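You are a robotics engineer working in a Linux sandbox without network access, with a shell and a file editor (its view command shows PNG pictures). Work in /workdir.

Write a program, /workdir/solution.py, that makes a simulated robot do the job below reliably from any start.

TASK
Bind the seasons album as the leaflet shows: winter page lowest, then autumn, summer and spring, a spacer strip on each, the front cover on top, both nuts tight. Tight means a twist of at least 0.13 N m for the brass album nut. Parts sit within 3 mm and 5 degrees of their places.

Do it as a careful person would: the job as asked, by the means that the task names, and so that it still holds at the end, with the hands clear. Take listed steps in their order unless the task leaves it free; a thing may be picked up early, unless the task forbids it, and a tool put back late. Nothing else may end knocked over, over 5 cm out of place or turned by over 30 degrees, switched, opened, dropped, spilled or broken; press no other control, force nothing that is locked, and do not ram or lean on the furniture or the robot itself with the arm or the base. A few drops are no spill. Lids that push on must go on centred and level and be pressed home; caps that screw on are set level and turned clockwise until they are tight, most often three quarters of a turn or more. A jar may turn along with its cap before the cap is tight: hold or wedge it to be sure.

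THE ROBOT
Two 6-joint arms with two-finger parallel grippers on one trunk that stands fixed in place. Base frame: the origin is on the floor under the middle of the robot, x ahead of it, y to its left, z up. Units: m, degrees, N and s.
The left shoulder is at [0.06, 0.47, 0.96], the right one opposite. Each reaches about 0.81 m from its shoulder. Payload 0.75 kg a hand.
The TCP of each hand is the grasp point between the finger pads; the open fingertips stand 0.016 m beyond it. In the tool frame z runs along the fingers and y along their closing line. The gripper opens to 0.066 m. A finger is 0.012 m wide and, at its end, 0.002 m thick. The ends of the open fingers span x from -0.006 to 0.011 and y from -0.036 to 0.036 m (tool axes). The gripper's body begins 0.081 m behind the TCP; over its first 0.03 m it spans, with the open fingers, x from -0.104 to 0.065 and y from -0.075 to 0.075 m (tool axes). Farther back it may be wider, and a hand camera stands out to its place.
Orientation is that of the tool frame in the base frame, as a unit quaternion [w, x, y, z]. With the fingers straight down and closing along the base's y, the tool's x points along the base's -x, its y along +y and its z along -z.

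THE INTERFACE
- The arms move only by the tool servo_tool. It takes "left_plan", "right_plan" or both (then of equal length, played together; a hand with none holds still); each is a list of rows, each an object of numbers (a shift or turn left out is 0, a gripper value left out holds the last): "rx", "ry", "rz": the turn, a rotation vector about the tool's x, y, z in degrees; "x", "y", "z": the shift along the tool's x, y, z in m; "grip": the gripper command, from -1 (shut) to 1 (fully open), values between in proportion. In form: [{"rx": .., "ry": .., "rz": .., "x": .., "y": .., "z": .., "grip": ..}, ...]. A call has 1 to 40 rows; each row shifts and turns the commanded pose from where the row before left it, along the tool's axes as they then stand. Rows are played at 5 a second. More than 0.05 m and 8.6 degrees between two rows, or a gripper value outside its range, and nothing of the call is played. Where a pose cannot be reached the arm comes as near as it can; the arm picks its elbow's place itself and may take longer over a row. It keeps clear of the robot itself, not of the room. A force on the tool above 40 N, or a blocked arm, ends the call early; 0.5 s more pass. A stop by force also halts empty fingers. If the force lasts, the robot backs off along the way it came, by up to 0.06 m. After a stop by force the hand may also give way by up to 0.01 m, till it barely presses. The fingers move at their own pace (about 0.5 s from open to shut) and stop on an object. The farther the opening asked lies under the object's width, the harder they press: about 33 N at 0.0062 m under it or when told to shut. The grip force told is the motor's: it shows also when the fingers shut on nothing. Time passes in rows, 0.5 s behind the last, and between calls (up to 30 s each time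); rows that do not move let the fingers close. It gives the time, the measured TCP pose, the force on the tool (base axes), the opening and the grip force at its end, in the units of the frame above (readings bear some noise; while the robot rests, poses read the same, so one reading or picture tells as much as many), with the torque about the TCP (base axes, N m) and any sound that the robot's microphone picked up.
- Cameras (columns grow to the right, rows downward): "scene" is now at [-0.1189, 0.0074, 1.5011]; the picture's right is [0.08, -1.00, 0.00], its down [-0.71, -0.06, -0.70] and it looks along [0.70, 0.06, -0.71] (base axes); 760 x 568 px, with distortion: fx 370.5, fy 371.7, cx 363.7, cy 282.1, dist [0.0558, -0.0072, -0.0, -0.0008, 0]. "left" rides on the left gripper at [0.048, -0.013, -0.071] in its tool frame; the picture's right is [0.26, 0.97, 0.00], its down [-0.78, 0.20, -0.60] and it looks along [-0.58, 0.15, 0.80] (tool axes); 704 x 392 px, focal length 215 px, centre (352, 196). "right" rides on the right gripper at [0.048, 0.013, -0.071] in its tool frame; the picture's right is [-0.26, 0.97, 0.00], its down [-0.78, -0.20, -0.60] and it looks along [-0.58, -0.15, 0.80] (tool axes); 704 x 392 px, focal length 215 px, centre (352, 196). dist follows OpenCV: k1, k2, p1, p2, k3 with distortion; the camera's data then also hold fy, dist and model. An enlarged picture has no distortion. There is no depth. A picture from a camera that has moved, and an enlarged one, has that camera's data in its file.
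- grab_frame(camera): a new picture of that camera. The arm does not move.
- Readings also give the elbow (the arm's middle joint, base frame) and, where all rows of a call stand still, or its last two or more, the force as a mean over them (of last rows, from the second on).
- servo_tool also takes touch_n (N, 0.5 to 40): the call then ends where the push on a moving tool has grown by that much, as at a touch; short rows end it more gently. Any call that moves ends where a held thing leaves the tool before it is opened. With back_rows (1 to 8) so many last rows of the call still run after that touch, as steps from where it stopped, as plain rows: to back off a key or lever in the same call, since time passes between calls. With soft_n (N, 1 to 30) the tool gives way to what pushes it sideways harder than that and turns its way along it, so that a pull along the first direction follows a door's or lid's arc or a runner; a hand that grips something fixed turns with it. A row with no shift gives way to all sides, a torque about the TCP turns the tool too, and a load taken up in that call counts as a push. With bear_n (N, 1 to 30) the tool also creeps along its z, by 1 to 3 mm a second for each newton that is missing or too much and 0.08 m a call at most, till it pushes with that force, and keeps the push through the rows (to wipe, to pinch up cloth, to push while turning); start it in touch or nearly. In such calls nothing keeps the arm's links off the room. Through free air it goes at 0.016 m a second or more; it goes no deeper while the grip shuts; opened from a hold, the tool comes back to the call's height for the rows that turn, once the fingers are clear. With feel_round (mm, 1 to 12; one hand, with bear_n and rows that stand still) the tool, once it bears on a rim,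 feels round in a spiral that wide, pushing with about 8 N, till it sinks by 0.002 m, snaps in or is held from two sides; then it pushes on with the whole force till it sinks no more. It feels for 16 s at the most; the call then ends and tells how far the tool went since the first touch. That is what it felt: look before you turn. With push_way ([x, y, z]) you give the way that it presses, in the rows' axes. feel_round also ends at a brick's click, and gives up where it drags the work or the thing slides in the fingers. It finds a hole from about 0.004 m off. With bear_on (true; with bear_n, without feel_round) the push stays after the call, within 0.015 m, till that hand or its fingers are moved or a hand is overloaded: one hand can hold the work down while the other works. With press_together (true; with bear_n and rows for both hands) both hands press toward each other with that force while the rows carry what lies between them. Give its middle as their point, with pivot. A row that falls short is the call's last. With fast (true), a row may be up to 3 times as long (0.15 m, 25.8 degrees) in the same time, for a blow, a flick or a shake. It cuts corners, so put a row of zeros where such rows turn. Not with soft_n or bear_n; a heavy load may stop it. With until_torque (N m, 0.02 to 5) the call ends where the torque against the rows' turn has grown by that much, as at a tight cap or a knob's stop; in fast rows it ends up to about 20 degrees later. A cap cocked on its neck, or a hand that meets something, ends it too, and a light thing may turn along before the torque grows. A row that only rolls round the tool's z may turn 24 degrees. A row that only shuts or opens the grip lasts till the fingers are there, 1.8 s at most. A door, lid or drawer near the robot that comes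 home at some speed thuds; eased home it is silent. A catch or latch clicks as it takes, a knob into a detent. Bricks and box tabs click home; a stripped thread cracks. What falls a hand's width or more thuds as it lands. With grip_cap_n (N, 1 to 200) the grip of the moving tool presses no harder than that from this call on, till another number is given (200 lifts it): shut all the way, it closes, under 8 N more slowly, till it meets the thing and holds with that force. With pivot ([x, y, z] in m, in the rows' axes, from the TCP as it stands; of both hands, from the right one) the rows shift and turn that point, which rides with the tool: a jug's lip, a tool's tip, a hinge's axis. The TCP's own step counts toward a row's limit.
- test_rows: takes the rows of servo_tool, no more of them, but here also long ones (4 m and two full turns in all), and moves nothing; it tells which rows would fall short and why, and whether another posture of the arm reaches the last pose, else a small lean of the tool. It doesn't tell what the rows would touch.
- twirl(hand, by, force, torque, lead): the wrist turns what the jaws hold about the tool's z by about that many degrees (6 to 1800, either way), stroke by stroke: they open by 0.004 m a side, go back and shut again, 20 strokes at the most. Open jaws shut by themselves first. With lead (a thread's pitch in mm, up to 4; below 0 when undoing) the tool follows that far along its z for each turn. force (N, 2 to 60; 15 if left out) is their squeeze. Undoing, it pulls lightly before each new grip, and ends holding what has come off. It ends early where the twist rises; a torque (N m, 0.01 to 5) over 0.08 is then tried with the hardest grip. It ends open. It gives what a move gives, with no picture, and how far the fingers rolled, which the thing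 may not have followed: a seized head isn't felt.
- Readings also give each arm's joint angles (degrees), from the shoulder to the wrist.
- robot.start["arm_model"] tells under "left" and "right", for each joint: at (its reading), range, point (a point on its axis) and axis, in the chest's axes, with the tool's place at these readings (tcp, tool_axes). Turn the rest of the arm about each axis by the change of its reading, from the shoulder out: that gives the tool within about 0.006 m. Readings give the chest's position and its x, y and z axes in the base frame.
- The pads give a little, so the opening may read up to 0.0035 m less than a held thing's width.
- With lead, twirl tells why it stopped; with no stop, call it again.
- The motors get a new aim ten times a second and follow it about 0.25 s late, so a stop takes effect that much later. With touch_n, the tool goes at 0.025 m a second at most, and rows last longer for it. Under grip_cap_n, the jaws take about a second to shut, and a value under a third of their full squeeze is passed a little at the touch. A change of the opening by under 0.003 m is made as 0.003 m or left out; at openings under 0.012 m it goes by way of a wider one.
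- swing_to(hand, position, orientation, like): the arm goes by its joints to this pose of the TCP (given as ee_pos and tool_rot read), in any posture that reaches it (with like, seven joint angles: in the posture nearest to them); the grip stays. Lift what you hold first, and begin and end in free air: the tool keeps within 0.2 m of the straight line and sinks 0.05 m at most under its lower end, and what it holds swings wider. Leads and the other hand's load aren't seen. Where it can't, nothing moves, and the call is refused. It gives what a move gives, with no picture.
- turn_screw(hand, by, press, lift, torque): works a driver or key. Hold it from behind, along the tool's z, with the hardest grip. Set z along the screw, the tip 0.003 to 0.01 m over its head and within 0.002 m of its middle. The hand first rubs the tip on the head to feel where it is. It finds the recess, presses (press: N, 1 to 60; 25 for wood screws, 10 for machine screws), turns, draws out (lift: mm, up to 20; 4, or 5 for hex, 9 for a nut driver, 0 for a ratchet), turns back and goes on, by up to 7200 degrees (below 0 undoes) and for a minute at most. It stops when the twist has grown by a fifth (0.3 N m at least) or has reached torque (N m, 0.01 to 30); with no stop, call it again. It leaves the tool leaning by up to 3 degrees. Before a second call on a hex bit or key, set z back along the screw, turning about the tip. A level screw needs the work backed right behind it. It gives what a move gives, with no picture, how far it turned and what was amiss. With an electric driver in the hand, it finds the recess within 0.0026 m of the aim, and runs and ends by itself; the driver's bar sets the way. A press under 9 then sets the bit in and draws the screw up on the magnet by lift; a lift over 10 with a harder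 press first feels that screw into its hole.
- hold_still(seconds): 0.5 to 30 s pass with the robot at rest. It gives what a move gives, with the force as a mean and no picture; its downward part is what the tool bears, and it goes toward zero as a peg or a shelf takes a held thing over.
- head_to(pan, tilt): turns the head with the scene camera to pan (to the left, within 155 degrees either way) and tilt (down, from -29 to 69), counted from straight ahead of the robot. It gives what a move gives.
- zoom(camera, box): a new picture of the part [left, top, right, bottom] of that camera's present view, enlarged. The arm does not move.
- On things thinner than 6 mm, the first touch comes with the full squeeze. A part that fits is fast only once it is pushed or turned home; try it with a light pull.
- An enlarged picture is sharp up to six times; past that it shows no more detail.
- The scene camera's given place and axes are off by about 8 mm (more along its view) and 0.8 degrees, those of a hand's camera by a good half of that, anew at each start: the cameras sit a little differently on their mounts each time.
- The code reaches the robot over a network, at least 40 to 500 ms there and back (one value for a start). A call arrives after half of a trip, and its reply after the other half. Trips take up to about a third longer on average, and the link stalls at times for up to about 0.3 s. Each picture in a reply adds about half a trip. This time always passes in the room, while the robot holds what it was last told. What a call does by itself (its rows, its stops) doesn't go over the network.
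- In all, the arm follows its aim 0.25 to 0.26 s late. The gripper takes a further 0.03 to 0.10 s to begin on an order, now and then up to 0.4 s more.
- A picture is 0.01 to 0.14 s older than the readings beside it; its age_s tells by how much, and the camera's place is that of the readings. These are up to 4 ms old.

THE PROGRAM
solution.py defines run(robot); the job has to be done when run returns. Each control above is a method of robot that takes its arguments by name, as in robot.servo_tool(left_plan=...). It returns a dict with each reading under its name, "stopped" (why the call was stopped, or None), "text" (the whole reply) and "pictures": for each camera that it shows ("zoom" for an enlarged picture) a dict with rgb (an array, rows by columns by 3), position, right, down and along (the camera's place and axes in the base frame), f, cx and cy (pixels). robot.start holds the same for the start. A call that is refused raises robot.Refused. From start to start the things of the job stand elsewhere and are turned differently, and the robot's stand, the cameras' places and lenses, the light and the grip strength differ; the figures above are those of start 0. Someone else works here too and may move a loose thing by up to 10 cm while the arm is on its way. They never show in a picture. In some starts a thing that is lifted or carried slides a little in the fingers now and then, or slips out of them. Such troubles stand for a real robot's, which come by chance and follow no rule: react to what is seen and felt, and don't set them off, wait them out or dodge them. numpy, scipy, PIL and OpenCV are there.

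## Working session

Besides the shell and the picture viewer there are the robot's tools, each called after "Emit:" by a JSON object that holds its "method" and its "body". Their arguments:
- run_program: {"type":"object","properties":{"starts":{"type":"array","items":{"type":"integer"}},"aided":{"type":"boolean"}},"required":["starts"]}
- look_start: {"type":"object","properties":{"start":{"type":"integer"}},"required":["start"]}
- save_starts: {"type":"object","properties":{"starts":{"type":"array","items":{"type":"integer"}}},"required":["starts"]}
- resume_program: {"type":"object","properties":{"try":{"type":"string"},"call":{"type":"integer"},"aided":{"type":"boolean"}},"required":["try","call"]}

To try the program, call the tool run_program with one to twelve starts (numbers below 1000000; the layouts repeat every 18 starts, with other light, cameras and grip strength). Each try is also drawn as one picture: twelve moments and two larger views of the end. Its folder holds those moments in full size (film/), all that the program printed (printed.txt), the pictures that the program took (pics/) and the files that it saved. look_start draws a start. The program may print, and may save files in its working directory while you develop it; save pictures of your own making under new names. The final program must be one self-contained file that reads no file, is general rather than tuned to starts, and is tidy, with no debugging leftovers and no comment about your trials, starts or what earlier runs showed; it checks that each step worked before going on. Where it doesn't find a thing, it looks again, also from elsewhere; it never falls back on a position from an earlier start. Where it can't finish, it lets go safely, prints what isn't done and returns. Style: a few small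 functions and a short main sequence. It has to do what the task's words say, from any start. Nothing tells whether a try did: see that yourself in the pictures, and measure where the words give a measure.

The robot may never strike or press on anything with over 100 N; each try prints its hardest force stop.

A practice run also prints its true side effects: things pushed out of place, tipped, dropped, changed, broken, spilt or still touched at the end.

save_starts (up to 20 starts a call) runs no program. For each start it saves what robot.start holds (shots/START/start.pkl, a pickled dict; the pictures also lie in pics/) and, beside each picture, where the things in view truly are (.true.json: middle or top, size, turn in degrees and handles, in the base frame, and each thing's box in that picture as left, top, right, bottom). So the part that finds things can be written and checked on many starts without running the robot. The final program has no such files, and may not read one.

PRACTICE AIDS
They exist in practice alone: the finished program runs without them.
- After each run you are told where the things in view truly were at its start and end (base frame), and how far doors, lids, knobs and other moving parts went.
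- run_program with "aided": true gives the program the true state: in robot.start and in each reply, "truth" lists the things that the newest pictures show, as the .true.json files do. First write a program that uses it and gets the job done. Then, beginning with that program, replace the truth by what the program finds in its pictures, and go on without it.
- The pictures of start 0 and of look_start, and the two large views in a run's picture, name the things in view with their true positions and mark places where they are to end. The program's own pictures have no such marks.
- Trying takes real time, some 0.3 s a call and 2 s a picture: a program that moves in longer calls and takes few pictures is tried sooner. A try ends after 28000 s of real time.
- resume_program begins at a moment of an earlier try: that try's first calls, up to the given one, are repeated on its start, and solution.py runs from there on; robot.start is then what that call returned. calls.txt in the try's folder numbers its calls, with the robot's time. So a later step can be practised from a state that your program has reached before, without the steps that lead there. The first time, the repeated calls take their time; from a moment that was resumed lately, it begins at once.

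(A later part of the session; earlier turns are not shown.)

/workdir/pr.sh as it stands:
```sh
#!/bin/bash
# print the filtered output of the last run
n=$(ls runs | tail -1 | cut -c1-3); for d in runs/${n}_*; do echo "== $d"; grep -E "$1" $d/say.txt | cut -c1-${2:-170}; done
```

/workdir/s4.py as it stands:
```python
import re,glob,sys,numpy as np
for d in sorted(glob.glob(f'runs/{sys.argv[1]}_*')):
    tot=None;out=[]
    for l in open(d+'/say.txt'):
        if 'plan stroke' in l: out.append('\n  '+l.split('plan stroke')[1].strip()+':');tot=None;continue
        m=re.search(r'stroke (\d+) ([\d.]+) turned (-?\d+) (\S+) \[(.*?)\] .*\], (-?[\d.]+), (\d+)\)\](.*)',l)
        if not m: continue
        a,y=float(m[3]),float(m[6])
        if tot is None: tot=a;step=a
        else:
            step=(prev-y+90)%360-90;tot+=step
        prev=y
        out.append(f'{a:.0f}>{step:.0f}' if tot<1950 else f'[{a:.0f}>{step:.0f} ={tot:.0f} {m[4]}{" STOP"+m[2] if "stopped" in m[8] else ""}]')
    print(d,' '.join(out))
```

Emit:
{"method": "run_program", "body": {"starts": [1,2,7,8,9,11,14,15,16,17,0,5], "aided": true}}

```text
start 1: the program ran to its end; ended at 883 s after 462 calls; force stops 0; side effects: none; picture: runs/026_start1/film.png
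truly, at the start (base frame, m): winter page middle [0.394, 0.335, 0.763], turned -90.0 degrees; spacer strip middle [0.506, -0.135, 0.753], turned -90.0 degrees; autumn page middle [0.506, 0.17, 0.763], turned -90.0 degrees; spacer strip middle [0.506, -0.19, 0.753], turned -90.0 degrees; summer page middle [0.506, 0.335, 0.763], turned -90.0 degrees; spacer strip middle [0.506, -0.245, 0.753], turned -90.0 degrees; spring page middle [0.394, -0.17, 0.763], turned -90.0 degrees; spacer strip middle [0.506, -0.3, 0.753], turned -90.0 degrees; album front cover middle [0.394, 0.17, 0.764], turned -90.0 degrees; brass album nut middle [0.404, -0.29, 0.754], turned -90.0 degrees; brass album nut middle [0.404, -0.35, 0.754], turned -90.0 degrees; ink pad middle [0.67, 0.42, 0.748], turned -90.0 degrees; album board middle [0.446, 0.0, 0.748], turned -90.0 degrees; album back cover middle [0.506, 0.0, 0.782], turned -90.0 degrees; note card middle [0.617, 0.57, 0.741], turned -90.0 degrees; album leaflet middle [0.674, 0.06, 0.876], turned -90.0 degrees
truly, at the end (base frame, m): winter page middle [0.506, 0.0, 0.759], turned -91.0 degrees; spacer strip middle [0.506, 0.056, 0.76], turned 89.0 degrees; autumn page middle [0.506, 0.0, 0.771], turned -91.0 degrees; spacer strip middle [0.506, 0.056, 0.772], turned 89.0 degrees; summer page middle [0.506, 0.0, 0.782], turned -90.0 degrees; spacer strip middle [0.506, 0.056, 0.784], turned 90.0 degrees; spring page middle [0.505, 0.0, 0.794], turned -90.0 degrees; spacer strip middle [0.468, 0.033, 0.796], turned 68.0 degrees; album front cover middle [0.394, 0.17, 0.764], turned -90.0 degrees; brass album nut middle [0.404, -0.29, 0.754], turned -90.0 degrees; brass album nut middle [0.404, -0.35, 0.754], turned -90.0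 degrees; card offcut middle [0.375, 0.69, 0.741], turned -125.0 degrees; chipboard tag middle [0.594, -0.47, 0.8], turned -90.0 degrees; half-made scrapbook page middle [0.44, -0.695, 0.74], its own corners [[0.356, -0.63, 0.74], [0.374, -0.779, 0.74], [0.523, -0.761, 0.74], [0.505, -0.612, 0.74]], 100% lying open; glitter jar middle [0.47, 0.71, 0.768], turned -80.0 degrees; chipboard tag middle [0.616, -0.47, 0.8], turned -90.0 degrees
Once more, as of a test drop.
Once more, as of a test drop.
Once more, as of a test drop.
Once more, as of a test drop.
Once more, as no hand can bring the strip to the posts.
Once more, as no hand can bring the strip to the posts.
Once more, as no hand can bring the strip to the posts.
Once more, as no hand can bring the strip to the posts.
Once more, as no hand can bring the strip to the posts.
Once more, as no hand can bring the strip to the posts.
Once more, as no hand can bring the strip to the posts.
Once more, as no hand can bring the strip to the posts.
Once more, as no hand can bring the strip to the posts.
Once more, as no hand can bring the strip to the posts.
Not finished, as the strip could not be put on. Still to do: strip, cover, nut, nut.

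start 2: the program ran to its end; ended at 1786 s after 819 calls; force stops 0; side effects: none; picture: runs/026_start2/film.png
truly, at the start (base frame, m): winter page middle [0.344, 0.335, 0.763], turned -90.0 degrees; spacer strip middle [0.456, -0.135, 0.753], turned -90.0 degrees; autumn page middle [0.456, 0.17, 0.763], turned -90.0 degrees; spacer strip middle [0.456, -0.19, 0.753], turned -90.0 degrees; summer page middle [0.456, 0.335, 0.763], turned -90.0 degrees; spacer strip middle [0.456, -0.245, 0.753], turned -90.0 degrees; spring page middle [0.344, -0.17, 0.763], turned -90.0 degrees; spacer strip middle [0.447, -0.319, 0.753], turned -45.0 degrees; album front cover middle [0.344, 0.17, 0.764], turned -90.0 degrees; brass album nut middle [0.354, -0.29, 0.754], turned -90.0 degrees; brass album nut middle [0.354, -0.35, 0.754], turned -90.0 degrees; album board middle [0.396, 0.0, 0.748], turned -90.0 degrees; album back cover middle [0.456, 0.0, 0.782], turned -90.0 degrees; word stamp middle [0.57, -0.23, 0.777], turned -90.0 degrees; album leaflet middle [0.624, 0.06, 0.876], turned -90.0 degrees; craft mat middle [0.62, 0.02, 0.741], turned -90.0 degrees
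truly, at the end (base frame, m): winter page middle [0.455, 0.001, 0.759], turned -90.0 degrees; spacer strip middle [0.455, 0.058, 0.796], turned 90.0 degrees; autumn page middle [0.455, 0.001, 0.771], turned -90.0 degrees; spacer strip middle [0.455, 0.057, 0.784], turned 90.0 degrees; summer page middle [0.455, 0.001, 0.783], turned -90.0 degrees; spacer strip middle [0.455, 0.057, 0.772], turned 90.0 degrees; spring page middle [0.455, 0.001, 0.795], turned -90.0 degrees; spacer strip middle [0.456, 0.057, 0.76], turned 90.0 degrees; album front cover middle [0.456, 0.002, 0.808], turned -90.0 degrees; brass album nut middle [0.485, 0.057, 0.81], turned 149.0 degrees; brass album nut middle [0.425, 0.057, 0.81], turned 164.0 degrees; chipboard tag middle [0.544, -0.47, 0.8], turned -90.0 degrees; chipboard tag middle [0.566, -0.47, 0.8], turned -90.0 degrees; card offcut middle [0.325, 0.69, 0.741], turned -125.0 degrees; glitter jar middle [0.42, 0.71, 0.768], turned -80.0 degrees; half-made scrapbook page middle [0.39, -0.695, 0.74], its own corners [[0.306, -0.63, 0.74], [0.324, -0.779, 0.74], [0.473, -0.76, 0.74], [0.455, -0.612, 0.74]], 100% lying open
Once more, as of a test drop.
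Once more, as of a test drop.
Once more, as the fingers missed the strip.
Once more, as of a test drop.
Once more, as of a test drop.
Once more, as of a test drop.
The album is bound.

start 7: the program ran to its end; ended at 934 s after 349 calls; force stops 0; side effects: none; picture: runs/026_start7/film.png
truly, at the start (base frame, m): winter page middle [0.344, 0.385, 0.763], turned -90.0 degrees; spacer strip middle [0.456, -0.085, 0.753], turned -90.0 degrees; autumn page middle [0.456, 0.22, 0.763], turned -90.0 degrees; spacer strip middle [0.456, -0.131, 0.753], turned -94.0 degrees; summer page middle [0.456, 0.385, 0.763], turned -90.0 degrees; spacer strip middle [0.456, -0.195, 0.753], turned -90.0 degrees; spring page middle [0.344, -0.12, 0.763], turned -90.0 degrees; spacer strip middle [0.456, -0.25, 0.753], turned -90.0 degrees; album front cover middle [0.344, 0.22, 0.764], turned -90.0 degrees; brass album nut middle [0.354, -0.24, 0.754], turned -90.0 degrees; brass album nut middle [0.354, -0.3, 0.754], turned -90.0 degrees; album board middle [0.396, 0.05, 0.748], turned -90.0 degrees; album back cover middle [0.456, 0.05, 0.782], turned -90.0 degrees; word stamp middle [0.57, -0.18, 0.777], turned -90.0 degrees; album leaflet middle [0.624, 0.11, 0.876], turned -90.0 degrees; craft mat middle [0.62, 0.07, 0.741], turned -90.0 degrees
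truly, at the end (base frame, m): winter page middle [0.456, 0.05, 0.759], turned -90.0 degrees; spacer strip middle [0.456, 0.106, 0.76], turned 89.0 degrees; autumn page middle [0.456, 0.05, 0.771], turned -90.0 degrees; spacer strip middle [0.377, -0.037, 0.768], turned -38.0 degrees; summer page middle [0.456, 0.385, 0.763], turned -90.0 degrees; spacer strip middle [0.456, -0.195, 0.753], turned -90.0 degrees; spring page middle [0.344, -0.12, 0.763], turned -90.0 degrees; spacer strip middle [0.456, -0.25, 0.753], turned -90.0 degrees; album front cover middle [0.344, 0.22, 0.764], turned -90.0 degrees; brass album nut middle [0.354, -0.24, 0.754], turned -90.0 degrees; brass album nut middle [0.354, -0.3, 0.754], turned -90.0 degrees; half-made scrapbook page middle [0.39, -0.645, 0.74], its own corners [[0.306, -0.58, 0.74], [0.324, -0.729, 0.74], [0.473, -0.71, 0.74], [0.455, -0.562, 0.74]], 100% lying open; chipboard tag middle [0.544, -0.42, 0.8], turned -90.0 degrees; flat card middle [0.559, -0.59, 0.8], turned 0.0 degrees; chipboard tag middle [0.566, -0.42, 0.8], turned -90.0 degrees; flat card middle [0.581, -0.59, 0.8], turned 0.0 degrees
Once more, as of a test drop.
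Once more, as the left arm was stopped (stopped in row 11 (left hand): the held thing left the tool; the commanded pose is now the measured one).
Once more, as of a test drop.
Once more, as no hand can bring the strip to the posts.
Once more, as the strip is not where it should be.
Once more, as the strip is not where it should be.
Once more, as the strip is not where it should be.
Once more, as the strip is not where it should be.
Once more, as the strip is not where it should be.
Once more, as the strip is not where it should be.
Once more, as the strip is not where it should be.
Once more, as the strip is not where it should be.
Once more, as the strip is not where it should be.
Once more, as the strip is not where it should be.
Not finished, as the strip could not be put on. Still to do: strip, summer, strip, spring, strip, cover, nut, nut.

start 8: the program ran to its end; ended at 1852 s after 959 calls; force stops 0; side effects: none; picture: runs/026_start8/film.png
truly, at the start (base frame, m): winter page middle [0.344, 0.335, 0.763], turned -90.0 degrees; spacer strip middle [0.456, -0.135, 0.753], turned -90.0 degrees; autumn page middle [0.456, 0.17, 0.763], turned -90.0 degrees; spacer strip middle [0.456, -0.19, 0.753], turned -90.0 degrees; summer page middle [0.456, 0.335, 0.763], turned -90.0 degrees; spacer strip middle [0.456, -0.245, 0.753], turned -90.0 degrees; spring page middle [0.344, -0.17, 0.763], turned -90.0 degrees; spacer strip middle [0.456, -0.3, 0.753], turned -90.0 degrees; album front cover middle [0.344, 0.17, 0.764], turned -90.0 degrees; brass album nut middle [0.354, -0.29, 0.754], turned -90.0 degrees; brass album nut middle [0.354, -0.35, 0.754], turned -90.0 degrees; album board middle [0.396, 0.0, 0.748], turned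 -90.0 degrees; album back cover middle [0.456, 0.0, 0.782], turned -90.0 degrees; album leaflet middle [0.624, 0.06, 0.876], turned -90.0 degrees; word stamp middle [0.57, -0.23, 0.777], turned -90.0 degrees; craft mat middle [0.62, 0.02, 0.741], turned -90.0 degrees
truly, at the end (base frame, m): winter page middle [0.456, -0.001, 0.759], turned -90.0 degrees; spacer strip middle [0.457, 0.055, 0.76], turned 90.0 degrees; autumn page middle [0.457, 0.0, 0.771], turned -90.0 degrees; spacer strip middle [0.457, 0.055, 0.772], turned 90.0 degrees; summer page middle [0.457, -0.001, 0.783], turned -90.0 degrees; spacer strip middle [0.457, 0.055, 0.796], turned 90.0 degrees; spring page middle [0.457, -0.001, 0.795], turned -90.0 degrees; spacer strip middle [0.457, 0.055, 0.784], turned 90.0 degrees; album front cover middle [0.457, 0.0, 0.808], turned -90.0 degrees; brass album nut middle [0.427, 0.055, 0.81], turned 122.0 degrees; brass album nut middle [0.487, 0.056, 0.81], turned -167.0 degrees; chipboard tag middle [0.544, -0.47, 0.8], turned -90.0 degrees; card offcut middle [0.325, 0.69, 0.741], turned -125.0 degrees; chipboard tag middle [0.566, -0.47, 0.8], turned -90.0 degrees; glitter jar middle [0.42, 0.71, 0.768], turned -80.0 degrees; half-made scrapbook page middle [0.39, -0.695, 0.74], its own corners [[0.306, -0.63, 0.74], [0.324, -0.779, 0.74], [0.473, -0.76, 0.74], [0.455, -0.612, 0.74]], 100% lying open
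Once more, as of a test drop.
Once more, as of a test drop.
Once more, as of a test drop.
Once more, as of a test drop.
Once more, as of a test drop.
Not finished, as the nut could not be put on. Still to do: nut.

start 9: the program ran to its end; ended at 1726 s after 847 calls; force stops 0; side effects: none; picture: runs/026_start9/film.png
truly, at the start (base frame, m): winter page middle [0.394, 0.435, 0.763], turned -90.0 degrees; spacer strip middle [0.506, -0.035, 0.753], turned -90.0 degrees; autumn page middle [0.506, 0.27, 0.763], turned -90.0 degrees; spacer strip middle [0.506, -0.09, 0.753], turned -90.0 degrees; summer page middle [0.506, 0.435, 0.763], turned -90.0 degrees; spacer strip middle [0.506, -0.145, 0.753], turned -90.0 degrees; spring page middle [0.394, -0.07, 0.763], turned -90.0 degrees; spacer strip middle [0.512, -0.216, 0.753], turned -82.0 degrees; album front cover middle [0.394, 0.27, 0.764], turned -90.0 degrees; brass album nut middle [0.404, -0.19, 0.754], turned -90.0 degrees; brass album nut middle [0.42, -0.242, 0.754], turned -95.0 degrees; album board middle [0.446, 0.1, 0.748], turned -90.0 degrees; album back cover middle [0.506, 0.1, 0.782], turned -90.0 degrees; word stamp middle [0.62, -0.13, 0.777], turned -90.0 degrees; album leaflet middle [0.674, 0.16, 0.876], turned -90.0 degrees; word stamp middle [0.62, -0.23, 0.777], turned -90.0 degrees
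truly, at the end (base frame, m): winter page middle [0.507, 0.1, 0.759], turned -90.0 degrees; spacer strip middle [0.507, 0.156, 0.796], turned 90.0 degrees; autumn page middle [0.507, 0.1, 0.771], turned -90.0 degrees; spacer strip middle [0.507, 0.156, 0.784], turned 90.0 degrees; summer page middle [0.506, 0.1, 0.783], turned -90.0 degrees; spacer strip middle [0.506, 0.156, 0.772], turned -90.0 degrees; spring page middle [0.506, 0.1, 0.795], turned -90.0 degrees; spacer strip middle [0.506, 0.156, 0.76], turned -90.0 degrees; album front cover middle [0.506, 0.1, 0.808], turned -90.0 degrees; brass album nut middle [0.536, 0.156, 0.81], turned -18.0 degrees; brass album nut middle [0.476, 0.156, 0.81], turned -128.0 degrees; half-made scrapbook page middle [0.44, -0.595, 0.74], its own corners [[0.356, -0.53, 0.74], [0.374, -0.679, 0.74], [0.523, -0.661, 0.74], [0.505, -0.512, 0.74]], 100% lying open; flat card middle [0.609, -0.54, 0.8], turned 0.0 degrees; chipboard tag middle [0.594, -0.37, 0.8], turned -90.0 degrees; flat card middle [0.631, -0.54, 0.8], turned 0.0 degrees; chipboard tag middle [0.616, -0.37, 0.8], turned -90.0 degrees
Once more, as of a test drop.
Once more, as of a test drop.
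Once more, as the left arm was stopped (stopped in row 7 (left hand): the held thing left the tool; the commanded pose is now the measured one).
Once more, as of a test drop.
Once more, as of a test drop.
Once more, as of a test drop.
Once more, as of a test drop.
Once more, as the left arm was stopped (stopped in row 4 (left hand): the held thing left the tool; the commanded pose is now the measured one).
Once more, as of a test drop.
The album is bound.

start 11: the program ran to its end; ended at 1154 s after 375 calls; force stops 0; side effects: none; picture: runs/026_start11/film.png
truly, at the start (base frame, m): winter page middle [0.444, 0.285, 0.763], turned -90.0 degrees; spacer strip middle [0.556, -0.185, 0.753], turned -90.0 degrees; autumn page middle [0.556, 0.12, 0.763], turned -90.0 degrees; spacer strip middle [0.556, -0.24, 0.753], turned -90.0 degrees; summer page middle [0.556, 0.285, 0.763], turned -90.0 degrees; spacer strip middle [0.556, -0.295, 0.753], turned -90.0 degrees; spring page middle [0.444, -0.22, 0.763], turned -90.0 degrees; spacer strip middle [0.556, -0.35, 0.753], turned -90.0 degrees; album front cover middle [0.444, 0.12, 0.764], turned -90.0 degrees; brass album nut middle [0.454, -0.34, 0.754], turned -90.0 degrees; brass album nut middle [0.454, -0.4, 0.754], turned -90.0 degrees; album board middle [0.496, -0.05, 0.748], turned -90.0 degrees; album back cover middle [0.556, -0.05, 0.782], turned -90.0 degrees; album leaflet middle [0.724, 0.01, 0.876], turned -90.0 degrees; word stamp middle [0.67, -0.28, 0.777], turned -90.0 degrees
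truly, at the end (base frame, m): winter page middle [0.555, -0.05, 0.759], turned -90.0 degrees; spacer strip middle [0.556, -0.185, 0.753], turned -90.0 degrees; autumn page middle [0.555, -0.049, 0.771], turned -90.0 degrees; spacer strip middle [0.556, 0.005, 0.816], turned 91.0 degrees; summer page middle [0.556, 0.285, 0.763], turned -90.0 degrees; spacer strip middle [0.556, -0.295, 0.753], turned -90.0 degrees; spring page middle [0.444, -0.22, 0.763], turned -90.0 degrees; spacer strip middle [0.555, 0.006, 0.76], turned 90.0 degrees; album front cover middle [0.444, 0.12, 0.764], turned -90.0 degrees; brass album nut middle [0.454, -0.34, 0.754], turned -90.0 degrees; brass album nut middle [0.454, -0.4, 0.754], turned -90.0 degrees; card offcut middle [0.425, 0.64, 0.741], turned -125.0 degrees; glitter jar middle [0.52, 0.66, 0.768], turned -80.0 degrees; chipboard tag middle [0.645, -0.52, 0.8], turned -90.0 degrees; glue bottle middle [0.6, 0.65, 0.8], turned -110.0 degrees; half-made scrapbook page middle [0.49, -0.745, 0.74], its own corners [[0.406, -0.68, 0.74], [0.425, -0.829, 0.74], [0.574, -0.81, 0.74], [0.555, -0.661, 0.74]], 100% lying open
Once more, as of a test drop.
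Once more, as the strip is not where it should be.
Once more, as of a test drop.
Once more, as of a test drop.
Once more, as no hand can bring the strip to the posts.
Once more, as no hand can bring the strip to the posts.
Once more, as no hand can bring the strip to the posts.
Once more, as no hand can bring the strip to the posts.
Once more, as no hand can bring the strip to the posts.
Once more, as no hand can bring the strip to the posts.
Once more, as no hand can bring the strip to the posts.
Once more, as no hand can bring the strip to the posts.
Once more, as no hand can bring the strip to the posts.
Once more, as no hand can bring the strip to the posts.
Not finished, as the strip could not be put on. Still to do: strip, summer, strip, spring, strip, cover, nut, nut.

start 14: the program ran to its end; ended at 2177 s after 1015 calls; force stops 0; side effects: none; picture: runs/026_start14/film.png
truly, at the start (base frame, m): winter page middle [0.444, 0.435, 0.763], turned -90.0 degrees; spacer strip middle [0.556, -0.035, 0.753], turned -90.0 degrees; autumn page middle [0.556, 0.27, 0.763], turned -90.0 degrees; spacer strip middle [0.556, -0.09, 0.753], turned -90.0 degrees; summer page middle [0.556, 0.435, 0.763], turned -90.0 degrees; spacer strip middle [0.556, -0.145, 0.753], turned -90.0 degrees; spring page middle [0.444, -0.07, 0.763], turned -90.0 degrees; spacer strip middle [0.54, -0.189, 0.753], turned 92.0 degrees; album front cover middle [0.444, 0.27, 0.764], turned -90.0 degrees; brass album nut middle [0.461, -0.166, 0.754], turned -50.0 degrees; brass album nut middle [0.465, -0.209, 0.754], turned 50.0 degrees; album board middle [0.496, 0.1, 0.748], turned -90.0 degrees; album back cover middle [0.556, 0.1, 0.782], turned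 -90.0 degrees; word stamp middle [0.67, -0.13, 0.777], turned -90.0 degrees; album leaflet middle [0.724, 0.16, 0.876], turned -90.0 degrees; word stamp middle [0.67, -0.23, 0.777], turned -90.0 degrees
truly, at the end (base frame, m): winter page middle [0.557, 0.099, 0.759], turned -90.0 degrees; spacer strip middle [0.417, 0.068, 0.753], turned 0.0 degrees; autumn page middle [0.557, 0.1, 0.771], turned -90.0 degrees; spacer strip middle [0.419, 0.041, 0.762], turned -60.0 degrees; summer page middle [0.557, 0.099, 0.783], turned -90.0 degrees; spacer strip middle [0.557, 0.155, 0.772], turned -90.0 degrees; spring page middle [0.444, -0.07, 0.763], turned -90.0 degrees; spacer strip middle [0.557, 0.155, 0.76], turned -90.0 degrees; album front cover middle [0.444, 0.27, 0.764], turned -90.0 degrees; brass album nut middle [0.461, -0.166, 0.754], turned -50.0 degrees; brass album nut middle [0.465, -0.209, 0.754], turned 50.0 degrees; half-made scrapbook page middle [0.49, -0.595, 0.74], its own corners [[0.406, -0.53, 0.74], [0.424, -0.679, 0.74], [0.573, -0.661, 0.74], [0.555, -0.512, 0.74]], 100% lying open; flat card middle [0.659, -0.54, 0.8], turned 0.0 degrees; card offcut middle [0.425, 0.79, 0.741], turned -125.0 degrees; chipboard tag middle [0.644, -0.37, 0.8], turned -90.0 degrees; flat card middle [0.681, -0.54, 0.8], turned 0.0 degrees
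Once more, as of a test drop.
Once more, as of a test drop.
Once more, as of a test drop.
Once more, as the left arm was stopped (stopped in row 8 (left hand): the held thing left the tool; the commanded pose is now the measured one).
Once more, as the strip is not where it should be.
Once more, as the strip is not where it should be.
Once more, as the fingers missed the strip.
Once more, as the strip is not where it should be.
Once more, as no hand can bring the strip to the posts.
Once more, as the strip is not where it should be.
Once more, as no hand can bring the strip to the posts.
Once more, as no hand can bring the strip to the posts.
Once more, as the strip is not where it should be.
Once more, as no hand can bring the strip to the posts.
Not finished, as the strip could not be put on. Still to do: strip, spring, strip, cover, nut, nut.

start 15: the program ran to its end; ended at 1027 s after 413 calls; force stops 0; side effects: none; picture: runs/026_start15/film.png
truly, at the start (base frame, m): winter page middle [0.394, 0.335, 0.763], turned -90.0 degrees; spacer strip middle [0.506, -0.135, 0.753], turned -90.0 degrees; autumn page middle [0.506, 0.17, 0.763], turned -90.0 degrees; spacer strip middle [0.506, -0.19, 0.753], turned -90.0 degrees; summer page middle [0.506, 0.335, 0.763], turned -90.0 degrees; spacer strip middle [0.506, -0.245, 0.753], turned -90.0 degrees; spring page middle [0.394, -0.17, 0.763], turned -90.0 degrees; spacer strip middle [0.506, -0.3, 0.753], turned -90.0 degrees; album front cover middle [0.38, 0.139, 0.763], turned -1.0 degrees; brass album nut middle [0.404, -0.29, 0.754], turned -90.0 degrees; brass album nut middle [0.404, -0.35, 0.754], turned -90.0 degrees; album board middle [0.446, 0.0, 0.748], turned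 -90.0 degrees; album back cover middle [0.506, 0.0, 0.782], turned -90.0 degrees; word stamp middle [0.62, -0.23, 0.777], turned -90.0 degrees; album leaflet middle [0.674, 0.06, 0.876], turned -90.0 degrees; craft mat middle [0.67, 0.02, 0.741], turned -90.0 degrees
truly, at the end (base frame, m): winter page middle [0.506, 0.0, 0.759], turned -91.0 degrees; spacer strip middle [0.469, 0.031, 0.784], turned 66.0 degrees; autumn page middle [0.506, 0.001, 0.771], turned -90.0 degrees; spacer strip middle [0.507, 0.056, 0.772], turned 90.0 degrees; summer page middle [0.507, 0.0, 0.783], turned -90.0 degrees; spacer strip middle [0.507, 0.056, 0.76], turned 90.0 degrees; spring page middle [0.394, -0.17, 0.763], turned -90.0 degrees; spacer strip middle [0.506, -0.3, 0.753], turned -90.0 degrees; album front cover middle [0.38, 0.14, 0.763], turned -1.0 degrees; brass album nut middle [0.404, -0.29, 0.754], turned -90.0 degrees; brass album nut middle [0.404, -0.35, 0.754], turned -90.0 degrees; card offcut middle [0.375, 0.69, 0.741], turned -125.0 degrees; glitter jar middle [0.47, 0.71, 0.768], turned -80.0 degrees; half-made scrapbook page middle [0.44, -0.695, 0.74], its own corners [[0.356, -0.63, 0.74], [0.375, -0.779, 0.74], [0.524, -0.76, 0.74], [0.505, -0.611, 0.74]], 100% lying open; chipboard tag middle [0.595, -0.47, 0.8], turned -90.0 degrees; chipboard tag middle [0.617, -0.47, 0.8], turned -90.0 degrees
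Once more, as of a test drop.
Once more, as of a test drop.
Once more, as of a test drop.
Once more, as of a test drop.
Once more, as no hand can bring the strip to the posts.
Once more, as no hand can bring the strip to the posts.
Once more, as no hand can bring the strip to the posts.
Once more, as no hand can bring the strip to the posts.
Once more, as no hand can bring the strip to the posts.
Once more, as no hand can bring the strip to the posts.
Once more, as no hand can bring the strip to the posts.
Once more, as no hand can bring the strip to the posts.
Once more, as no hand can bring the strip to the posts.
Once more, as no hand can bring the strip to the posts.
Not finished, as the strip could not be put on. Still to do: strip, spring, strip, cover, nut, nut.

start 16: the program ran to its end; ended at 1876 s after 908 calls; force stops 0; side effects: none; picture: runs/026_start16/film.png
truly, at the start (base frame, m): winter page middle [0.394, 0.335, 0.763], turned -90.0 degrees; spacer strip middle [0.506, -0.135, 0.753], turned -90.0 degrees; autumn page middle [0.506, 0.17, 0.763], turned -90.0 degrees; spacer strip middle [0.506, -0.19, 0.753], turned -90.0 degrees; summer page middle [0.506, 0.335, 0.763], turned -90.0 degrees; spacer strip middle [0.506, -0.245, 0.753], turned -90.0 degrees; spring page middle [0.394, -0.17, 0.763], turned -90.0 degrees; spacer strip middle [0.506, -0.3, 0.753], turned -90.0 degrees; album front cover middle [0.394, 0.17, 0.764], turned -90.0 degrees; brass album nut middle [0.404, -0.29, 0.754], turned -90.0 degrees; brass album nut middle [0.422, -0.327, 0.754], turned 168.0 degrees; album board middle [0.446, 0.0, 0.748], turned -90.0 degrees; album back cover middle [0.506, 0.0, 0.782], turned -90.0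 degrees; album leaflet middle [0.674, 0.06, 0.876], turned -90.0 degrees; ink pad middle [0.67, 0.42, 0.748], turned -90.0 degrees; craft mat middle [0.67, 0.02, 0.741], turned -90.0 degrees
truly, at the end (base frame, m): winter page middle [0.506, 0.0, 0.759], turned -90.0 degrees; spacer strip middle [0.507, 0.056, 0.772], turned 90.0 degrees; autumn page middle [0.507, 0.0, 0.771], turned -90.0 degrees; spacer strip middle [0.507, 0.056, 0.76], turned 90.0 degrees; summer page middle [0.507, 0.0, 0.783], turned -90.0 degrees; spacer strip middle [0.506, 0.056, 0.784], turned 90.0 degrees; spring page middle [0.506, 0.0, 0.795], turned -90.0 degrees; spacer strip middle [0.507, 0.056, 0.796], turned 90.0 degrees; album front cover middle [0.507, 0.0, 0.808], turned -89.0 degrees; brass album nut middle [0.476, 0.056, 0.81], turned -8.0 degrees; brass album nut middle [0.536, 0.056, 0.81], turned 84.0 degrees; card offcut middle [0.375, 0.69, 0.741], turned -125.0 degrees; half-made scrapbook page middle [0.44, -0.695, 0.74], its own corners [[0.356, -0.63, 0.74], [0.374, -0.779, 0.74], [0.523, -0.761, 0.74], [0.505, -0.612, 0.74]], 100% lying open; chipboard tag middle [0.594, -0.47, 0.8], turned -90.0 degrees; glitter jar middle [0.47, 0.71, 0.768], turned -80.0 degrees; chipboard tag middle [0.616, -0.47, 0.8], turned -90.0 degrees
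Once more, as of a test drop.
Once more, as of a test drop.
Once more, as of a test drop.
Once more, as of a test drop.
Once more, as the fingers missed the nut.
The album is bound.

start 17: the program ran to its end; ended at 773 s after 419 calls; force stops 0; side effects: none; picture: runs/026_start17/film.png
truly, at the start (base frame, m): winter page middle [0.394, 0.435, 0.763], turned -90.0 degrees; spacer strip middle [0.506, -0.035, 0.753], turned -90.0 degrees; autumn page middle [0.506, 0.27, 0.763], turned -90.0 degrees; spacer strip middle [0.506, -0.09, 0.753], turned -90.0 degrees; summer page middle [0.506, 0.435, 0.763], turned -90.0 degrees; spacer strip middle [0.506, -0.145, 0.753], turned -90.0 degrees; spring page middle [0.394, -0.07, 0.763], turned -90.0 degrees; spacer strip middle [0.506, -0.2, 0.753], turned -90.0 degrees; album front cover middle [0.394, 0.27, 0.764], turned -90.0 degrees; brass album nut middle [0.404, -0.19, 0.754], turned -90.0 degrees; brass album nut middle [0.392, -0.259, 0.754], turned -179.0 degrees; album board middle [0.446, 0.1, 0.748], turned -90.0 degrees; album back cover middle [0.506, 0.1, 0.782], turned -90.0 degrees; album leaflet middle [0.674, 0.16, 0.876], turned -90.0 degrees; word stamp middle [0.62, -0.13, 0.777], turned -90.0 degrees
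truly, at the end (base frame, m): winter page middle [0.507, 0.101, 0.759], turned -90.0 degrees; spacer strip middle [0.506, -0.035, 0.753], turned -90.0 degrees; autumn page middle [0.506, 0.101, 0.771], turned -90.0 degrees; spacer strip middle [0.477, -0.053, 0.764], turned -77.0 degrees; summer page middle [0.506, 0.101, 0.783], turned -90.0 degrees; spacer strip middle [0.506, 0.156, 0.772], turned 90.0 degrees; spring page middle [0.394, -0.07, 0.763], turned -90.0 degrees; spacer strip middle [0.506, 0.157, 0.76], turned -90.0 degrees; album front cover middle [0.394, 0.27, 0.764], turned -90.0 degrees; brass album nut middle [0.404, -0.19, 0.754], turned -90.0 degrees; brass album nut middle [0.392, -0.259, 0.754], turned -179.0 degrees; half-made scrapbook page middle [0.44, -0.595, 0.74], its own corners [[0.356, -0.53, 0.74], [0.375, -0.679, 0.74], [0.524, -0.66, 0.74], [0.505, -0.511, 0.74]], 100% lying open; flat card middle [0.609, -0.54, 0.8], turned 0.0 degrees; chipboard tag middle [0.595, -0.37, 0.8], turned -90.0 degrees; flat card middle [0.631, -0.54, 0.8], turned 0.0 degrees; chipboard tag middle [0.617, -0.37, 0.8], turned -90.0 degrees
Once more, as of a test drop.
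Once more, as of a test drop.
Once more, as of a test drop.
Once more, as of a test drop.
Once more, as of a test drop.
Once more, as no hand can bring the strip to the posts.
Once more, as no hand can bring the strip to the posts.
Once more, as no hand can bring the strip to the posts.
Once more, as no hand can bring the strip to the posts.
Once more, as no hand can bring the strip to the posts.
Once more, as no hand can bring the strip to the posts.
Once more, as no hand can bring the strip to the posts.
Once more, as no hand can bring the strip to the posts.
Once more, as no hand can bring the strip to the posts.
Once more, as no hand can bring the strip to the posts.
Once more, as no hand can bring the strip to the posts.
Not finished, as the strip could not be put on. Still to do: strip, spring, strip, cover, nut, nut.

start 0: the program ran to its end; ended at 238 s after 105 calls; force stops 0; side effects: none; picture: runs/026_start0/film.png
truly, at the start (base frame, m): winter page middle [0.494, 0.385, 0.763], turned -90.0 degrees; spacer strip middle [0.606, -0.085, 0.753], turned -90.0 degrees; autumn page middle [0.606, 0.22, 0.763], turned -90.0 degrees; spacer strip middle [0.606, -0.14, 0.753], turned -90.0 degrees; summer page middle [0.606, 0.385, 0.763], turned -90.0 degrees; spacer strip middle [0.606, -0.195, 0.753], turned -90.0 degrees; spring page middle [0.494, -0.12, 0.763], turned -90.0 degrees; spacer strip middle [0.606, -0.25, 0.753], turned -90.0 degrees; album front cover middle [0.477, 0.161, 0.763], turned 97.0 degrees; brass album nut middle [0.504, -0.24, 0.754], turned -90.0 degrees; brass album nut middle [0.492, -0.288, 0.754], turned 77.0 degrees; album board middle [0.546, 0.05, 0.748], turned -90.0 degrees; album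 back cover middle [0.606, 0.05, 0.782], turned -90.0 degrees
truly, at the end (base frame, m): winter page middle [0.604, 0.06, 0.793], turned -91.0 degrees; spacer strip middle [0.606, -0.085, 0.753], turned -90.0 degrees; autumn page middle [0.606, 0.22, 0.763], turned -90.0 degrees; spacer strip middle [0.606, -0.14, 0.753], turned -90.0 degrees; summer page middle [0.606, 0.385, 0.763], turned -90.0 degrees; spacer strip middle [0.606, -0.195, 0.753], turned -90.0 degrees; spring page middle [0.494, -0.12, 0.763], turned -90.0 degrees; spacer strip middle [0.606, -0.25, 0.753], turned -90.0 degrees; album front cover middle [0.477, 0.161, 0.763], turned 97.0 degrees; brass album nut middle [0.504, -0.24, 0.754], turned -90.0 degrees; brass album nut middle [0.492, -0.288, 0.754], turned 77.0 degrees; half-made scrapbook page middle [0.54, -0.645, 0.74], its own corners [[0.456, -0.58, 0.74], [0.475, -0.729, 0.74], [0.624, -0.71, 0.74], [0.605, -0.561, 0.74]], 100% lying open; card offcut middle [0.475, 0.74, 0.741], turned -125.0 degrees
Once more, as of a test drop.
Once more, as no hand can bring the winter to the posts.
Once more, as no hand can bring the winter to the posts.
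Once more, as no hand can bring the winter to the posts.
Once more, as no hand can bring the winter to the posts.
Once more, as no hand can bring the winter to the posts.
Once more, as no hand can bring the winter to the posts.
Once more, as no hand can bring the winter to the posts.
Once more, as no hand can bring the winter to the posts.
Once more, as no hand can bring the winter to the posts.
Once more, as no hand can bring the winter to the posts.
Once more, as no hand can bring the winter to the posts.
Not finished, as the winter could not be put on. Still to do: winter, strip, autumn, strip, summer, strip, spring, strip, cover, nut, nut.

start 5: the program ran to its end; ended at 670 s after 246 calls; force stops 0; side effects: none; picture: runs/026_start5/film.png
truly, at the start (base frame, m): winter page middle [0.394, 0.485, 0.763], turned -90.0 degrees; spacer strip middle [0.506, 0.015, 0.753], turned -90.0 degrees; autumn page middle [0.506, 0.32, 0.763], turned -90.0 degrees; spacer strip middle [0.506, -0.04, 0.753], turned -90.0 degrees; summer page middle [0.506, 0.485, 0.763], turned -90.0 degrees; spacer strip middle [0.506, -0.095, 0.753], turned -90.0 degrees; spring page middle [0.394, -0.02, 0.763], turned -90.0 degrees; spacer strip middle [0.506, -0.15, 0.753], turned -90.0 degrees; album front cover middle [0.394, 0.32, 0.764], turned -90.0 degrees; brass album nut middle [0.404, -0.14, 0.754], turned -90.0 degrees; brass album nut middle [0.407, -0.177, 0.754], turned -90.0 degrees; album board middle [0.446, 0.15, 0.748], turned -90.0 degrees; album back cover middle [0.506, 0.15, 0.782], turned -90.0 degrees; word stamp middle [0.62, -0.08, 0.777], turned -90.0 degrees; word stamp middle [0.62, -0.18, 0.777], turned -90.0 degrees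; ink pad middle [0.67, 0.57, 0.748], turned -90.0 degrees
truly, at the end (base frame, m): winter page middle [0.506, 0.15, 0.759], turned -90.0 degrees; spacer strip middle [0.507, 0.206, 0.76], turned -90.0 degrees; autumn page middle [0.507, 0.15, 0.771], turned -90.0 degrees; spacer strip middle [0.506, -0.04, 0.753], turned -90.0 degrees; summer page middle [0.506, 0.485, 0.763], turned -90.0 degrees; spacer strip middle [0.483, -0.053, 0.764], turned -85.0 degrees; spring page middle [0.394, -0.02, 0.763], turned -90.0 degrees; spacer strip middle [0.506, -0.15, 0.753], turned -90.0 degrees; album front cover middle [0.394, 0.32, 0.764], turned -90.0 degrees; brass album nut middle [0.404, -0.14, 0.754], turned -90.0 degrees; brass album nut middle [0.407, -0.177, 0.754], turned -90.0 degrees; half-made scrapbook page middle [0.44, -0.545, 0.74], its own corners [[0.356, -0.48, 0.74], [0.374, -0.629, 0.74], [0.523, -0.611, 0.74], [0.505, -0.462, 0.74]], 100% lying open; flat card middle [0.609, -0.49, 0.8], turned 0.0 degrees; flat card middle [0.631, -0.49, 0.8], turned 0.0 degrees; flat card middle [0.647, -0.49, 0.8], turned 180.0 degrees; chipboard tag middle [0.594, -0.32, 0.8], turned -90.0 degrees
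Once more, as of a test drop.
Once more, as of a test drop.
Once more, as no hand can bring the strip to the posts.
Once more, as no hand can bring the strip to the posts.
Once more, as no hand can bring the strip to the posts.
Once more, as no hand can bring the strip to the posts.
Once more, as no hand can bring the strip to the posts.
Once more, as no hand can bring the strip to the posts.
Once more, as no hand can bring the strip to the posts.
Once more, as the strip is not where it should be.
Once more, as no hand can bring the strip to the posts.
Once more, as the strip is not where it should be.
Once more, as no hand can bring the strip to the posts.
Not finished, as the strip could not be put on. Still to do: strip, summer, strip, spring, strip, cover, nut, nut.
```

```bash
cd /workdir && ./pr.sh 'DROP|left the tool' 230
```

```text
== runs/026_start0
 101s #66 l DROP winter 18 24 [-14.21  -4.08  85.63] [([0.604, 0.06, 0.793], -91.0, 33)]
== runs/026_start1
 124s #84 r DROP winter 23 24 [ 0.55 -0.72 79.1 ] [([0.506, 0.0, 0.792], -90.0, 15)]
 298s #151 l DROP strip 20 24 [-56.66  -0.02  92.  ] [([0.506, 0.055, 0.76], 90.0, 0)]
 687s #351 r DROP spring 17 19 [-0.48 -3.49 79.36] [([0.501, -0.002, 0.806], -90.0, 15)]
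 847s #426 l DROP strip 15 24 [-34.04 -38.1   80.56] [([0.468, 0.033, 0.796], 68.0, 0)]
== runs/026_start11
 136s #86 r DROP winter 15 24 [-11.02 -41.14  89.96] [([0.514, -0.045, 0.796], -61.0, 27)]
 425s #184 l DROP strip 10 27 [  -5.25 -121.65   33.72] [([0.431, -0.039, 0.753], 24.0, 0)]
 850s #339 l DROP strip 23 27 [-55.3   -0.44 100.9 ] [([0.556, 0.005, 0.816], 91.0, 20)]
== runs/026_start14
  87s #66 l DROP winter 12 25 [-182.35  -13.18   34.04] [([0.543, 0.282, 0.772], -95.0, 6)]
 304s #151 r DROP strip 11 21 [150.89 -73.15  39.5 ] [([0.484, -0.049, 0.764], 108.0, 0)]
 815s #384 l DROP summer 10 25 [-247.68   26.78   78.78] [([0.583, 0.347, 0.763], -92.0, 0)]
 853s #406 l TROUBLE the left arm was stopped (stopped in row 8 (left hand): the held thing left the tool; the commanded pose is now the measured one)
== runs/026_start15
  99s #67 l DROP winter 22 25 [ -31.87 -141.8    21.22] [([0.363, 0.032, 0.755], 0.0, 0)]
 260s #132 r DROP strip 7 20 [165.29 -18.35  24.38] [([0.487, -0.166, 0.753], -77.0, 0)]
 672s #303 l DROP summer 9 24 [-266.68   19.97   78.86] [([0.528, 0.266, 0.763], -93.0, 0)]
 844s #377 l DROP strip 15 24 [-31.1  -35.18  73.48] [([0.469, 0.031, 0.784], 66.0, 0)]
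== runs/026_start16
 216s #126 r DROP strip 13 20 [ 90.79 -76.42  29.8 ] [([0.429, -0.091, 0.763], -37.0, 5)]
 454s #244 r DROP strip 10 20 [ 87.93 -49.78  46.56] [([0.457, -0.089, 0.769], -57.0, 8)]
 779s #405 r DROP spring 6 19 [ 158.52 -101.65   25.53] [([0.405, -0.158, 0.763], -90.0, 0)]
 912s #473 l DROP strip 21 24 [-56.19  -0.11  89.5 ] [([0.506, 0.055, 0.796], 90.0, 0)]
== runs/026_start17
  92s #69 l DROP winter 20 25 [-2.86 -1.83 80.53] [([0.505, 0.102, 0.791], -91.0, 30)]
 354s #194 l DROP autumn 11 19 [-62.29  12.15  86.75] [([0.519, 0.166, 0.818], -90.0, 24)]
 506s #269 l DROP strip 16 18 [-53.21  -1.12  88.5 ] [([0.505, 0.136, 0.772], 97.0, 180)]
 614s #327 l DROP summer 15 25 [-114.93   39.83   76.93] [([0.54, 0.216, 0.787], -81.0, 31)]
 724s #380 r DROP strip 7 16 [151.43 -28.9   27.02] [([0.477, -0.053, 0.764], -77.0, 1)]
== runs/026_start2
  86s #66 l DROP winter 18 21 [ -32.45 -118.67   22.73] [([0.337, 0.031, 0.755], -91.0, 0)]
 196s #124 r DROP strip 9 19 [213.84 -27.07  25.37] [([0.429, -0.215, 0.762], -29.0, 0)]
 575s #272 l DROP strip 16 17 [-54.59   0.38  87.11] [([0.456, 0.057, 0.772], 90.0, 0)]
 692s #333 r DROP strip 18 20 [   9.55 -132.47   16.01] [([0.323, -0.009, 0.753], -4.0, 0)]
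 803s #391 r DROP spring 7 19 [139.66 -84.8   39.74] [([0.372, -0.141, 0.763], -90.0, 7)]
== runs/026_start5
 149s #99 l DROP strip 12 19 [-16.97  14.66  77.55] [([0.519, 0.169, 0.76], -90.0, 0)]
 323s #193 r DROP strip 7 20 [201.08 -23.85  27.04] [([0.483, -0.053, 0.764], -85.0, 1)]
== runs/026_start7
 196s #122 l DROP strip 9 24 [ 10.27 -97.25  25.79] [([0.358, 0.039, 0.753], 26.0, 0)]
 316s #183 l TROUBLE the left arm was stopped (stopped in row 11 (left hand): the held thing left the tool; the commanded pose is now the measured one)
 423s #240 r DROP strip 13 20 [ 85.73 -79.62  37.43] [([0.377, -0.037, 0.768], -38.0, 7)]
== runs/026_start8
 391s #221 r DROP strip 14 20 [ 60.62 -84.5   38.39] [([0.371, -0.062, 0.753], -30.0, 0)]
 675s #367 r DROP spring 14 19 [ 6.57 -3.26 84.6 ] [([0.452, -0.008, 0.805], -90.0, 15)]
 792s #421 r DROP strip 16 20 [  64.2  -106.49   44.38] [([0.35, -0.064, 0.753], -17.0, 0)]
 881s #469 l DROP cover 8 19 [-128.25  -76.49   75.67] [([0.381, 0.131, 0.777], -90.0, 18)]
1409s #708 r DROP nut 23 25 [-55.83 -31.16  88.97] [([0.486, 0.056, 0.81], -173.0, 0)]
== runs/026_start9
  79s #66 l DROP winter 22 25 [-2.   -1.3  80.44] [([0.506, 0.1, 0.79], -90.0, 30)]
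 219s #134 r DROP strip 10 22 [196.12 -37.09  36.2 ] [([0.469, -0.096, 0.764], -72.0, 2)]
 425s #230 l TROUBLE the left arm was stopped (stopped in row 7 (left hand): the held thing left the tool; the commanded pose is now the measured one)
 449s #245 l DROP autumn 18 19 [-0.06  0.15 79.76] [([0.508, 0.1, 0.771], -90.0, 0)]
 524s #286 l DROP strip 16 18 [-56.22  -0.11  87.33] [([0.507, 0.156, 0.772], -90.0, 0)]
 555s #306 l DROP summer 9 25 [-272.33   23.91   77.68] [([0.53, 0.372, 0.763], -90.0, 0)]
 905s #496 l DROP cover 18 19 [-0.63 -0.11 79.64] [([0.505, 0.1, 0.814], -90.0, 8)]
 946s #519 l TROUBLE the left arm was stopped (stopped in row 4 (left hand): the held thing left the tool; the commanded pose is now the measured one)
1352s #691 r DROP nut 5 18 [334.66 -86.36  16.27] [([0.419, -0.235, 0.754], -96.0, 0)]
```

```bash
cd /workdir && python3 s4.py 026 | cut -c1-900; grep -A40 "DROP nut" runs/026_start8/say.txt | tail -42 | cut -c1-200
```

```text
runs/026_start0 
runs/026_start1 
runs/026_start11 
runs/026_start14 
runs/026_start15 
runs/026_start16 
  110 lean 28: 109>109 110>111 110>110 110>107 110>112 110>109 110>107 110>112 110>109 110>110 110>111 110>111 110>107 110>111 110>109 110>109 111>112 [110>110 =1976 5.50] [105>103 =2079 5.79] [30>30 =2109 5.87] [30>30 =2139 5.96] [30>23 =2162 6.04] [19>8 =2170 6.09 STOP0.1] [30>20 =2190 6.17] [30>0 =2190 6.26] [30>0 =2190 6.34] [30>0 =2190 6.42] [9>0 =2190 6.45 STOP0.1] [30>0 =2190 6.53] [30>1 =2191 6.61] [30>-1 =2190 6.69] [7>-2 =2188 6.71 STOP0.1] [30>1 =2189 6.80] [30>0 =2189 6.88] [30>0 =2189 6.96] [14>-1 =2188 7.00 STOP0.1] [29>1 =2189 7.08] [29>0 =2189 7.16] [10>-1 =2188 7.19 STOP0.1] 
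  150 lean 14: 150>150 150>0 150>0 150>0 150>0 149>0 150>0 149>0 149>0 150>0 150>0 150>0 149>0 139>0 29>0 30>0 24>0 30>0 29>0 1>0 29>0 29>0 2>0
runs/026_start17 
runs/026_start2 
  140 lean 14: 140>140 140>139 140>139 139>140 140>139 140>140 139>140 140>139 139>140 140>140 140>138 140>141 139>139 [139>139 =1953 5.42] [134>135 =2088 5.80] [30>30 =2118 5.88] [24>23 =2141 5.95 STOP0.1] [29>28 =2169 6.03] [27>23 =2192 6.10 STOP0.2] [1>0 =2192 6.10 STOP0.1] [29>2 =2194 6.19 STOP0.2] [4>2 =2196 6.20 STOP0.2] [30>16 =2212 6.28] [1>-2 =2210 6.28 STOP0.1] [16>0 =2210 6.33 STOP0.2] [16>-1 =2209 6.37 STOP0.2] [9>0 =2209 6.39 STOP0.1] 
  170 lean 0: 170>170 169>169 169>169 169>170 170>170 170>170 170>170 15>16 29>30 30>31 169>171 169>169 169>169 170>171 [145>145 =2090 5.79] [29>30 =2120 5.87 STOP0.1] [30>29 =2149 5.95] [29>29 =2178 6.03] [30>18 =2196 6.12] [2>3 =2199 6.12 STOP0.1] [30>4 =2203 6.20] [30>2 =2205 6.29] [9>-1 =2204 6.31 STOP0.1]
runs/026_start5 
runs/026_start7 
runs/026_start8 
  130 lean 20: 130>130 130>129 130>133 129>126 130>129 130>131 129>129 130>128 129>130 129>130 129>125 130>128 129>132 130>127 130>127 [130>130 =2064 5.76] [29>30 =2094 5.84] [30>30 =2124 5.92] [30>29 =2153 6.00] [24>25 =2178 6.07 STOP0.1] [29>4 =2182 6.15] [29>4 =2186 6.23] [29>1 =2187 6.31] [2>-1 =2186 6.32 STOP0.1] [29>0 =2186 6.40] [29>0 =2186 6.48] [30>-1 =2185 6.56] [2>-1 =2184 6.57 STOP0.1] [30>2 =2186 6.65] [29>-1 =2185 6.73] [1>-1 =2184 6.73 STOP0.1]
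runs/026_start9 
  170 lean 10: 170>170 170>169 169>166 169>170 169>169 170>169 169>170 169>168 170>170 170>171 170>165 [170>172 =2029 5.65] [50>50 =2079 5.79] [29>27 =2106 5.87] [30>29 =2135 5.96 STOP0.1] [30>28 =2163 6.04] [27>24 =2187 6.11 STOP0.2] [23>-2 =2185 6.18 STOP0.1] [29>2 =2187 6.26] [30>0 =2187 6.34] [2>-1 =2186 6.35 STOP0.1] 
  170 lean 0: 170>170 169>169 170>170 169>168 170>171 170>170 169>166 170>171 170>170 170>168 170>171 [170>170 =2034 5.65] [50>48 =2082 5.79] [30>31 =2113 5.88] [30>29 =2142 5.96] [29>30 =2172 6.04] [9>10 =2182 6.06 STOP0.1] [29>11 =2193 6.15] [30>0 =2193 6.23] [16>0 =2193 6.27 STOP0.1]
1409s #708 r DROP nut 23 25 [-55.83 -31.16  88.97] [([0.486, 0.056, 0.81], -173.0, 0)]
1410s #709 r gap 0.0 17.5
1420s #713 l TROUBLE of a test drop
1420s #714 l follow cover 0.57 [0.1  0.77 0.1  0.36] False
1420s #714 l seated nut 0.13 False [-1.58 -1.44 -0.   -0.   -0.   -0.  ]
1467s #762 l plan nut 0.042 0.75 True [375.84  32.07 758.48] tilt 0 yaw 128 105 lean 10 az -150
1475s #765 l sight nut 0.54 1.00 [ 1.94 -1.12 -0.53  1.71 -0.6   0.  ]
1475s #765 l located [   1.98   -1.01   -0.18    0.     -0.   -138.42] 758.3086245409377
1482s #767 l settle [2.07 0.12 0.51]
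1485s #768 l settle [ 0.73 -0.52  2.41]
1489s #770 l settle [ 1.23 -3.13  4.4 ]
1491s #771 l settle [ 1.08 -2.79  3.89]
1493s #772 l settle [-0.92 -2.63  2.77]
1496s #773 l settle [-1.69 -2.73  1.96]
1496s #774 l gap 0.0206 21.7
1503s #776 l sight nut 0.54 0.81 [ 1.85  0.09  1.47  1.61 -2.28 -0.01]
1507s #778 l settle [ 0.11  2.22 -5.06]
1509s #779 l settle [0.94 1.39 0.2 ]
1511s #780 l settle [0.43 0.56 0.61]
1514s #782 l sight nut 0.56 0.81 [ 0.81  0.84  1.36  0.07 -1.51  0.  ]
1514s #782 l stage -1 [ 0.86 -0.05 -2.25]
1524s #787 l follow cover 0.54 [0.24 0.5  0.25 0.1 ] False
1524s #787 l seated nut 0.20 True [ 0.49  0.47  0.01 -0.   -0.   -0.  ]
1524s #789 l plan nut 0.042 0.55 True [431.51  56.52 815.89] tilt 0 yaw 3 0 lean 10 az -45
1532s #792 l sight nut 0.46 1.00 [-0.82  1.78 -0.44  0.05  0.23  0.  ]
1532s #792 l located [-0.96  1.91  0.   -0.   -0.    8.79] 815.8979530141308
1537s #794 l settle [-0.02 -0.08 -1.31]
1540s #796 l settle [-0.4   0.84 -0.77]
1542s #797 l gap 0.0207 21.8
1552s #802 l follow cover 0.52 [0.66 0.69 0.67 0.58] False
1552s #802 l seated nut 0.19 True [ 0.3   0.49  0.   -0.   -0.   -0.  ]
1552s #804 l plan nut 0.042 0.54 True [431.74  57.09 815.85] tilt 0 yaw 10 15 lean 10 az -60
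1559s #807 l sight nut 0.54 1.00 [-0.4  -0.14  1.07 14.1   0.58  0.07]
1559s #807 l located [ -0.02  -0.56   0.03   0.    -0.   -86.58] 815.8872091177207
1566s #809 l settle [-0.4   0.97 -1.12]
1569s #811 l settle [ 2.81 -0.31  0.87]
1572s #812 l settle [ 0.84  0.7  -1.95]
1574s #813 l settle [ 0.08  1.03 -1.66]
1576s #814 l settle [-0.72  1.22 -1.56]
1578s #815 l gap 0.0206 21.9
1588s #820 l follow cover 0.52 [0.23 0.81 0.23 0.58] False
```

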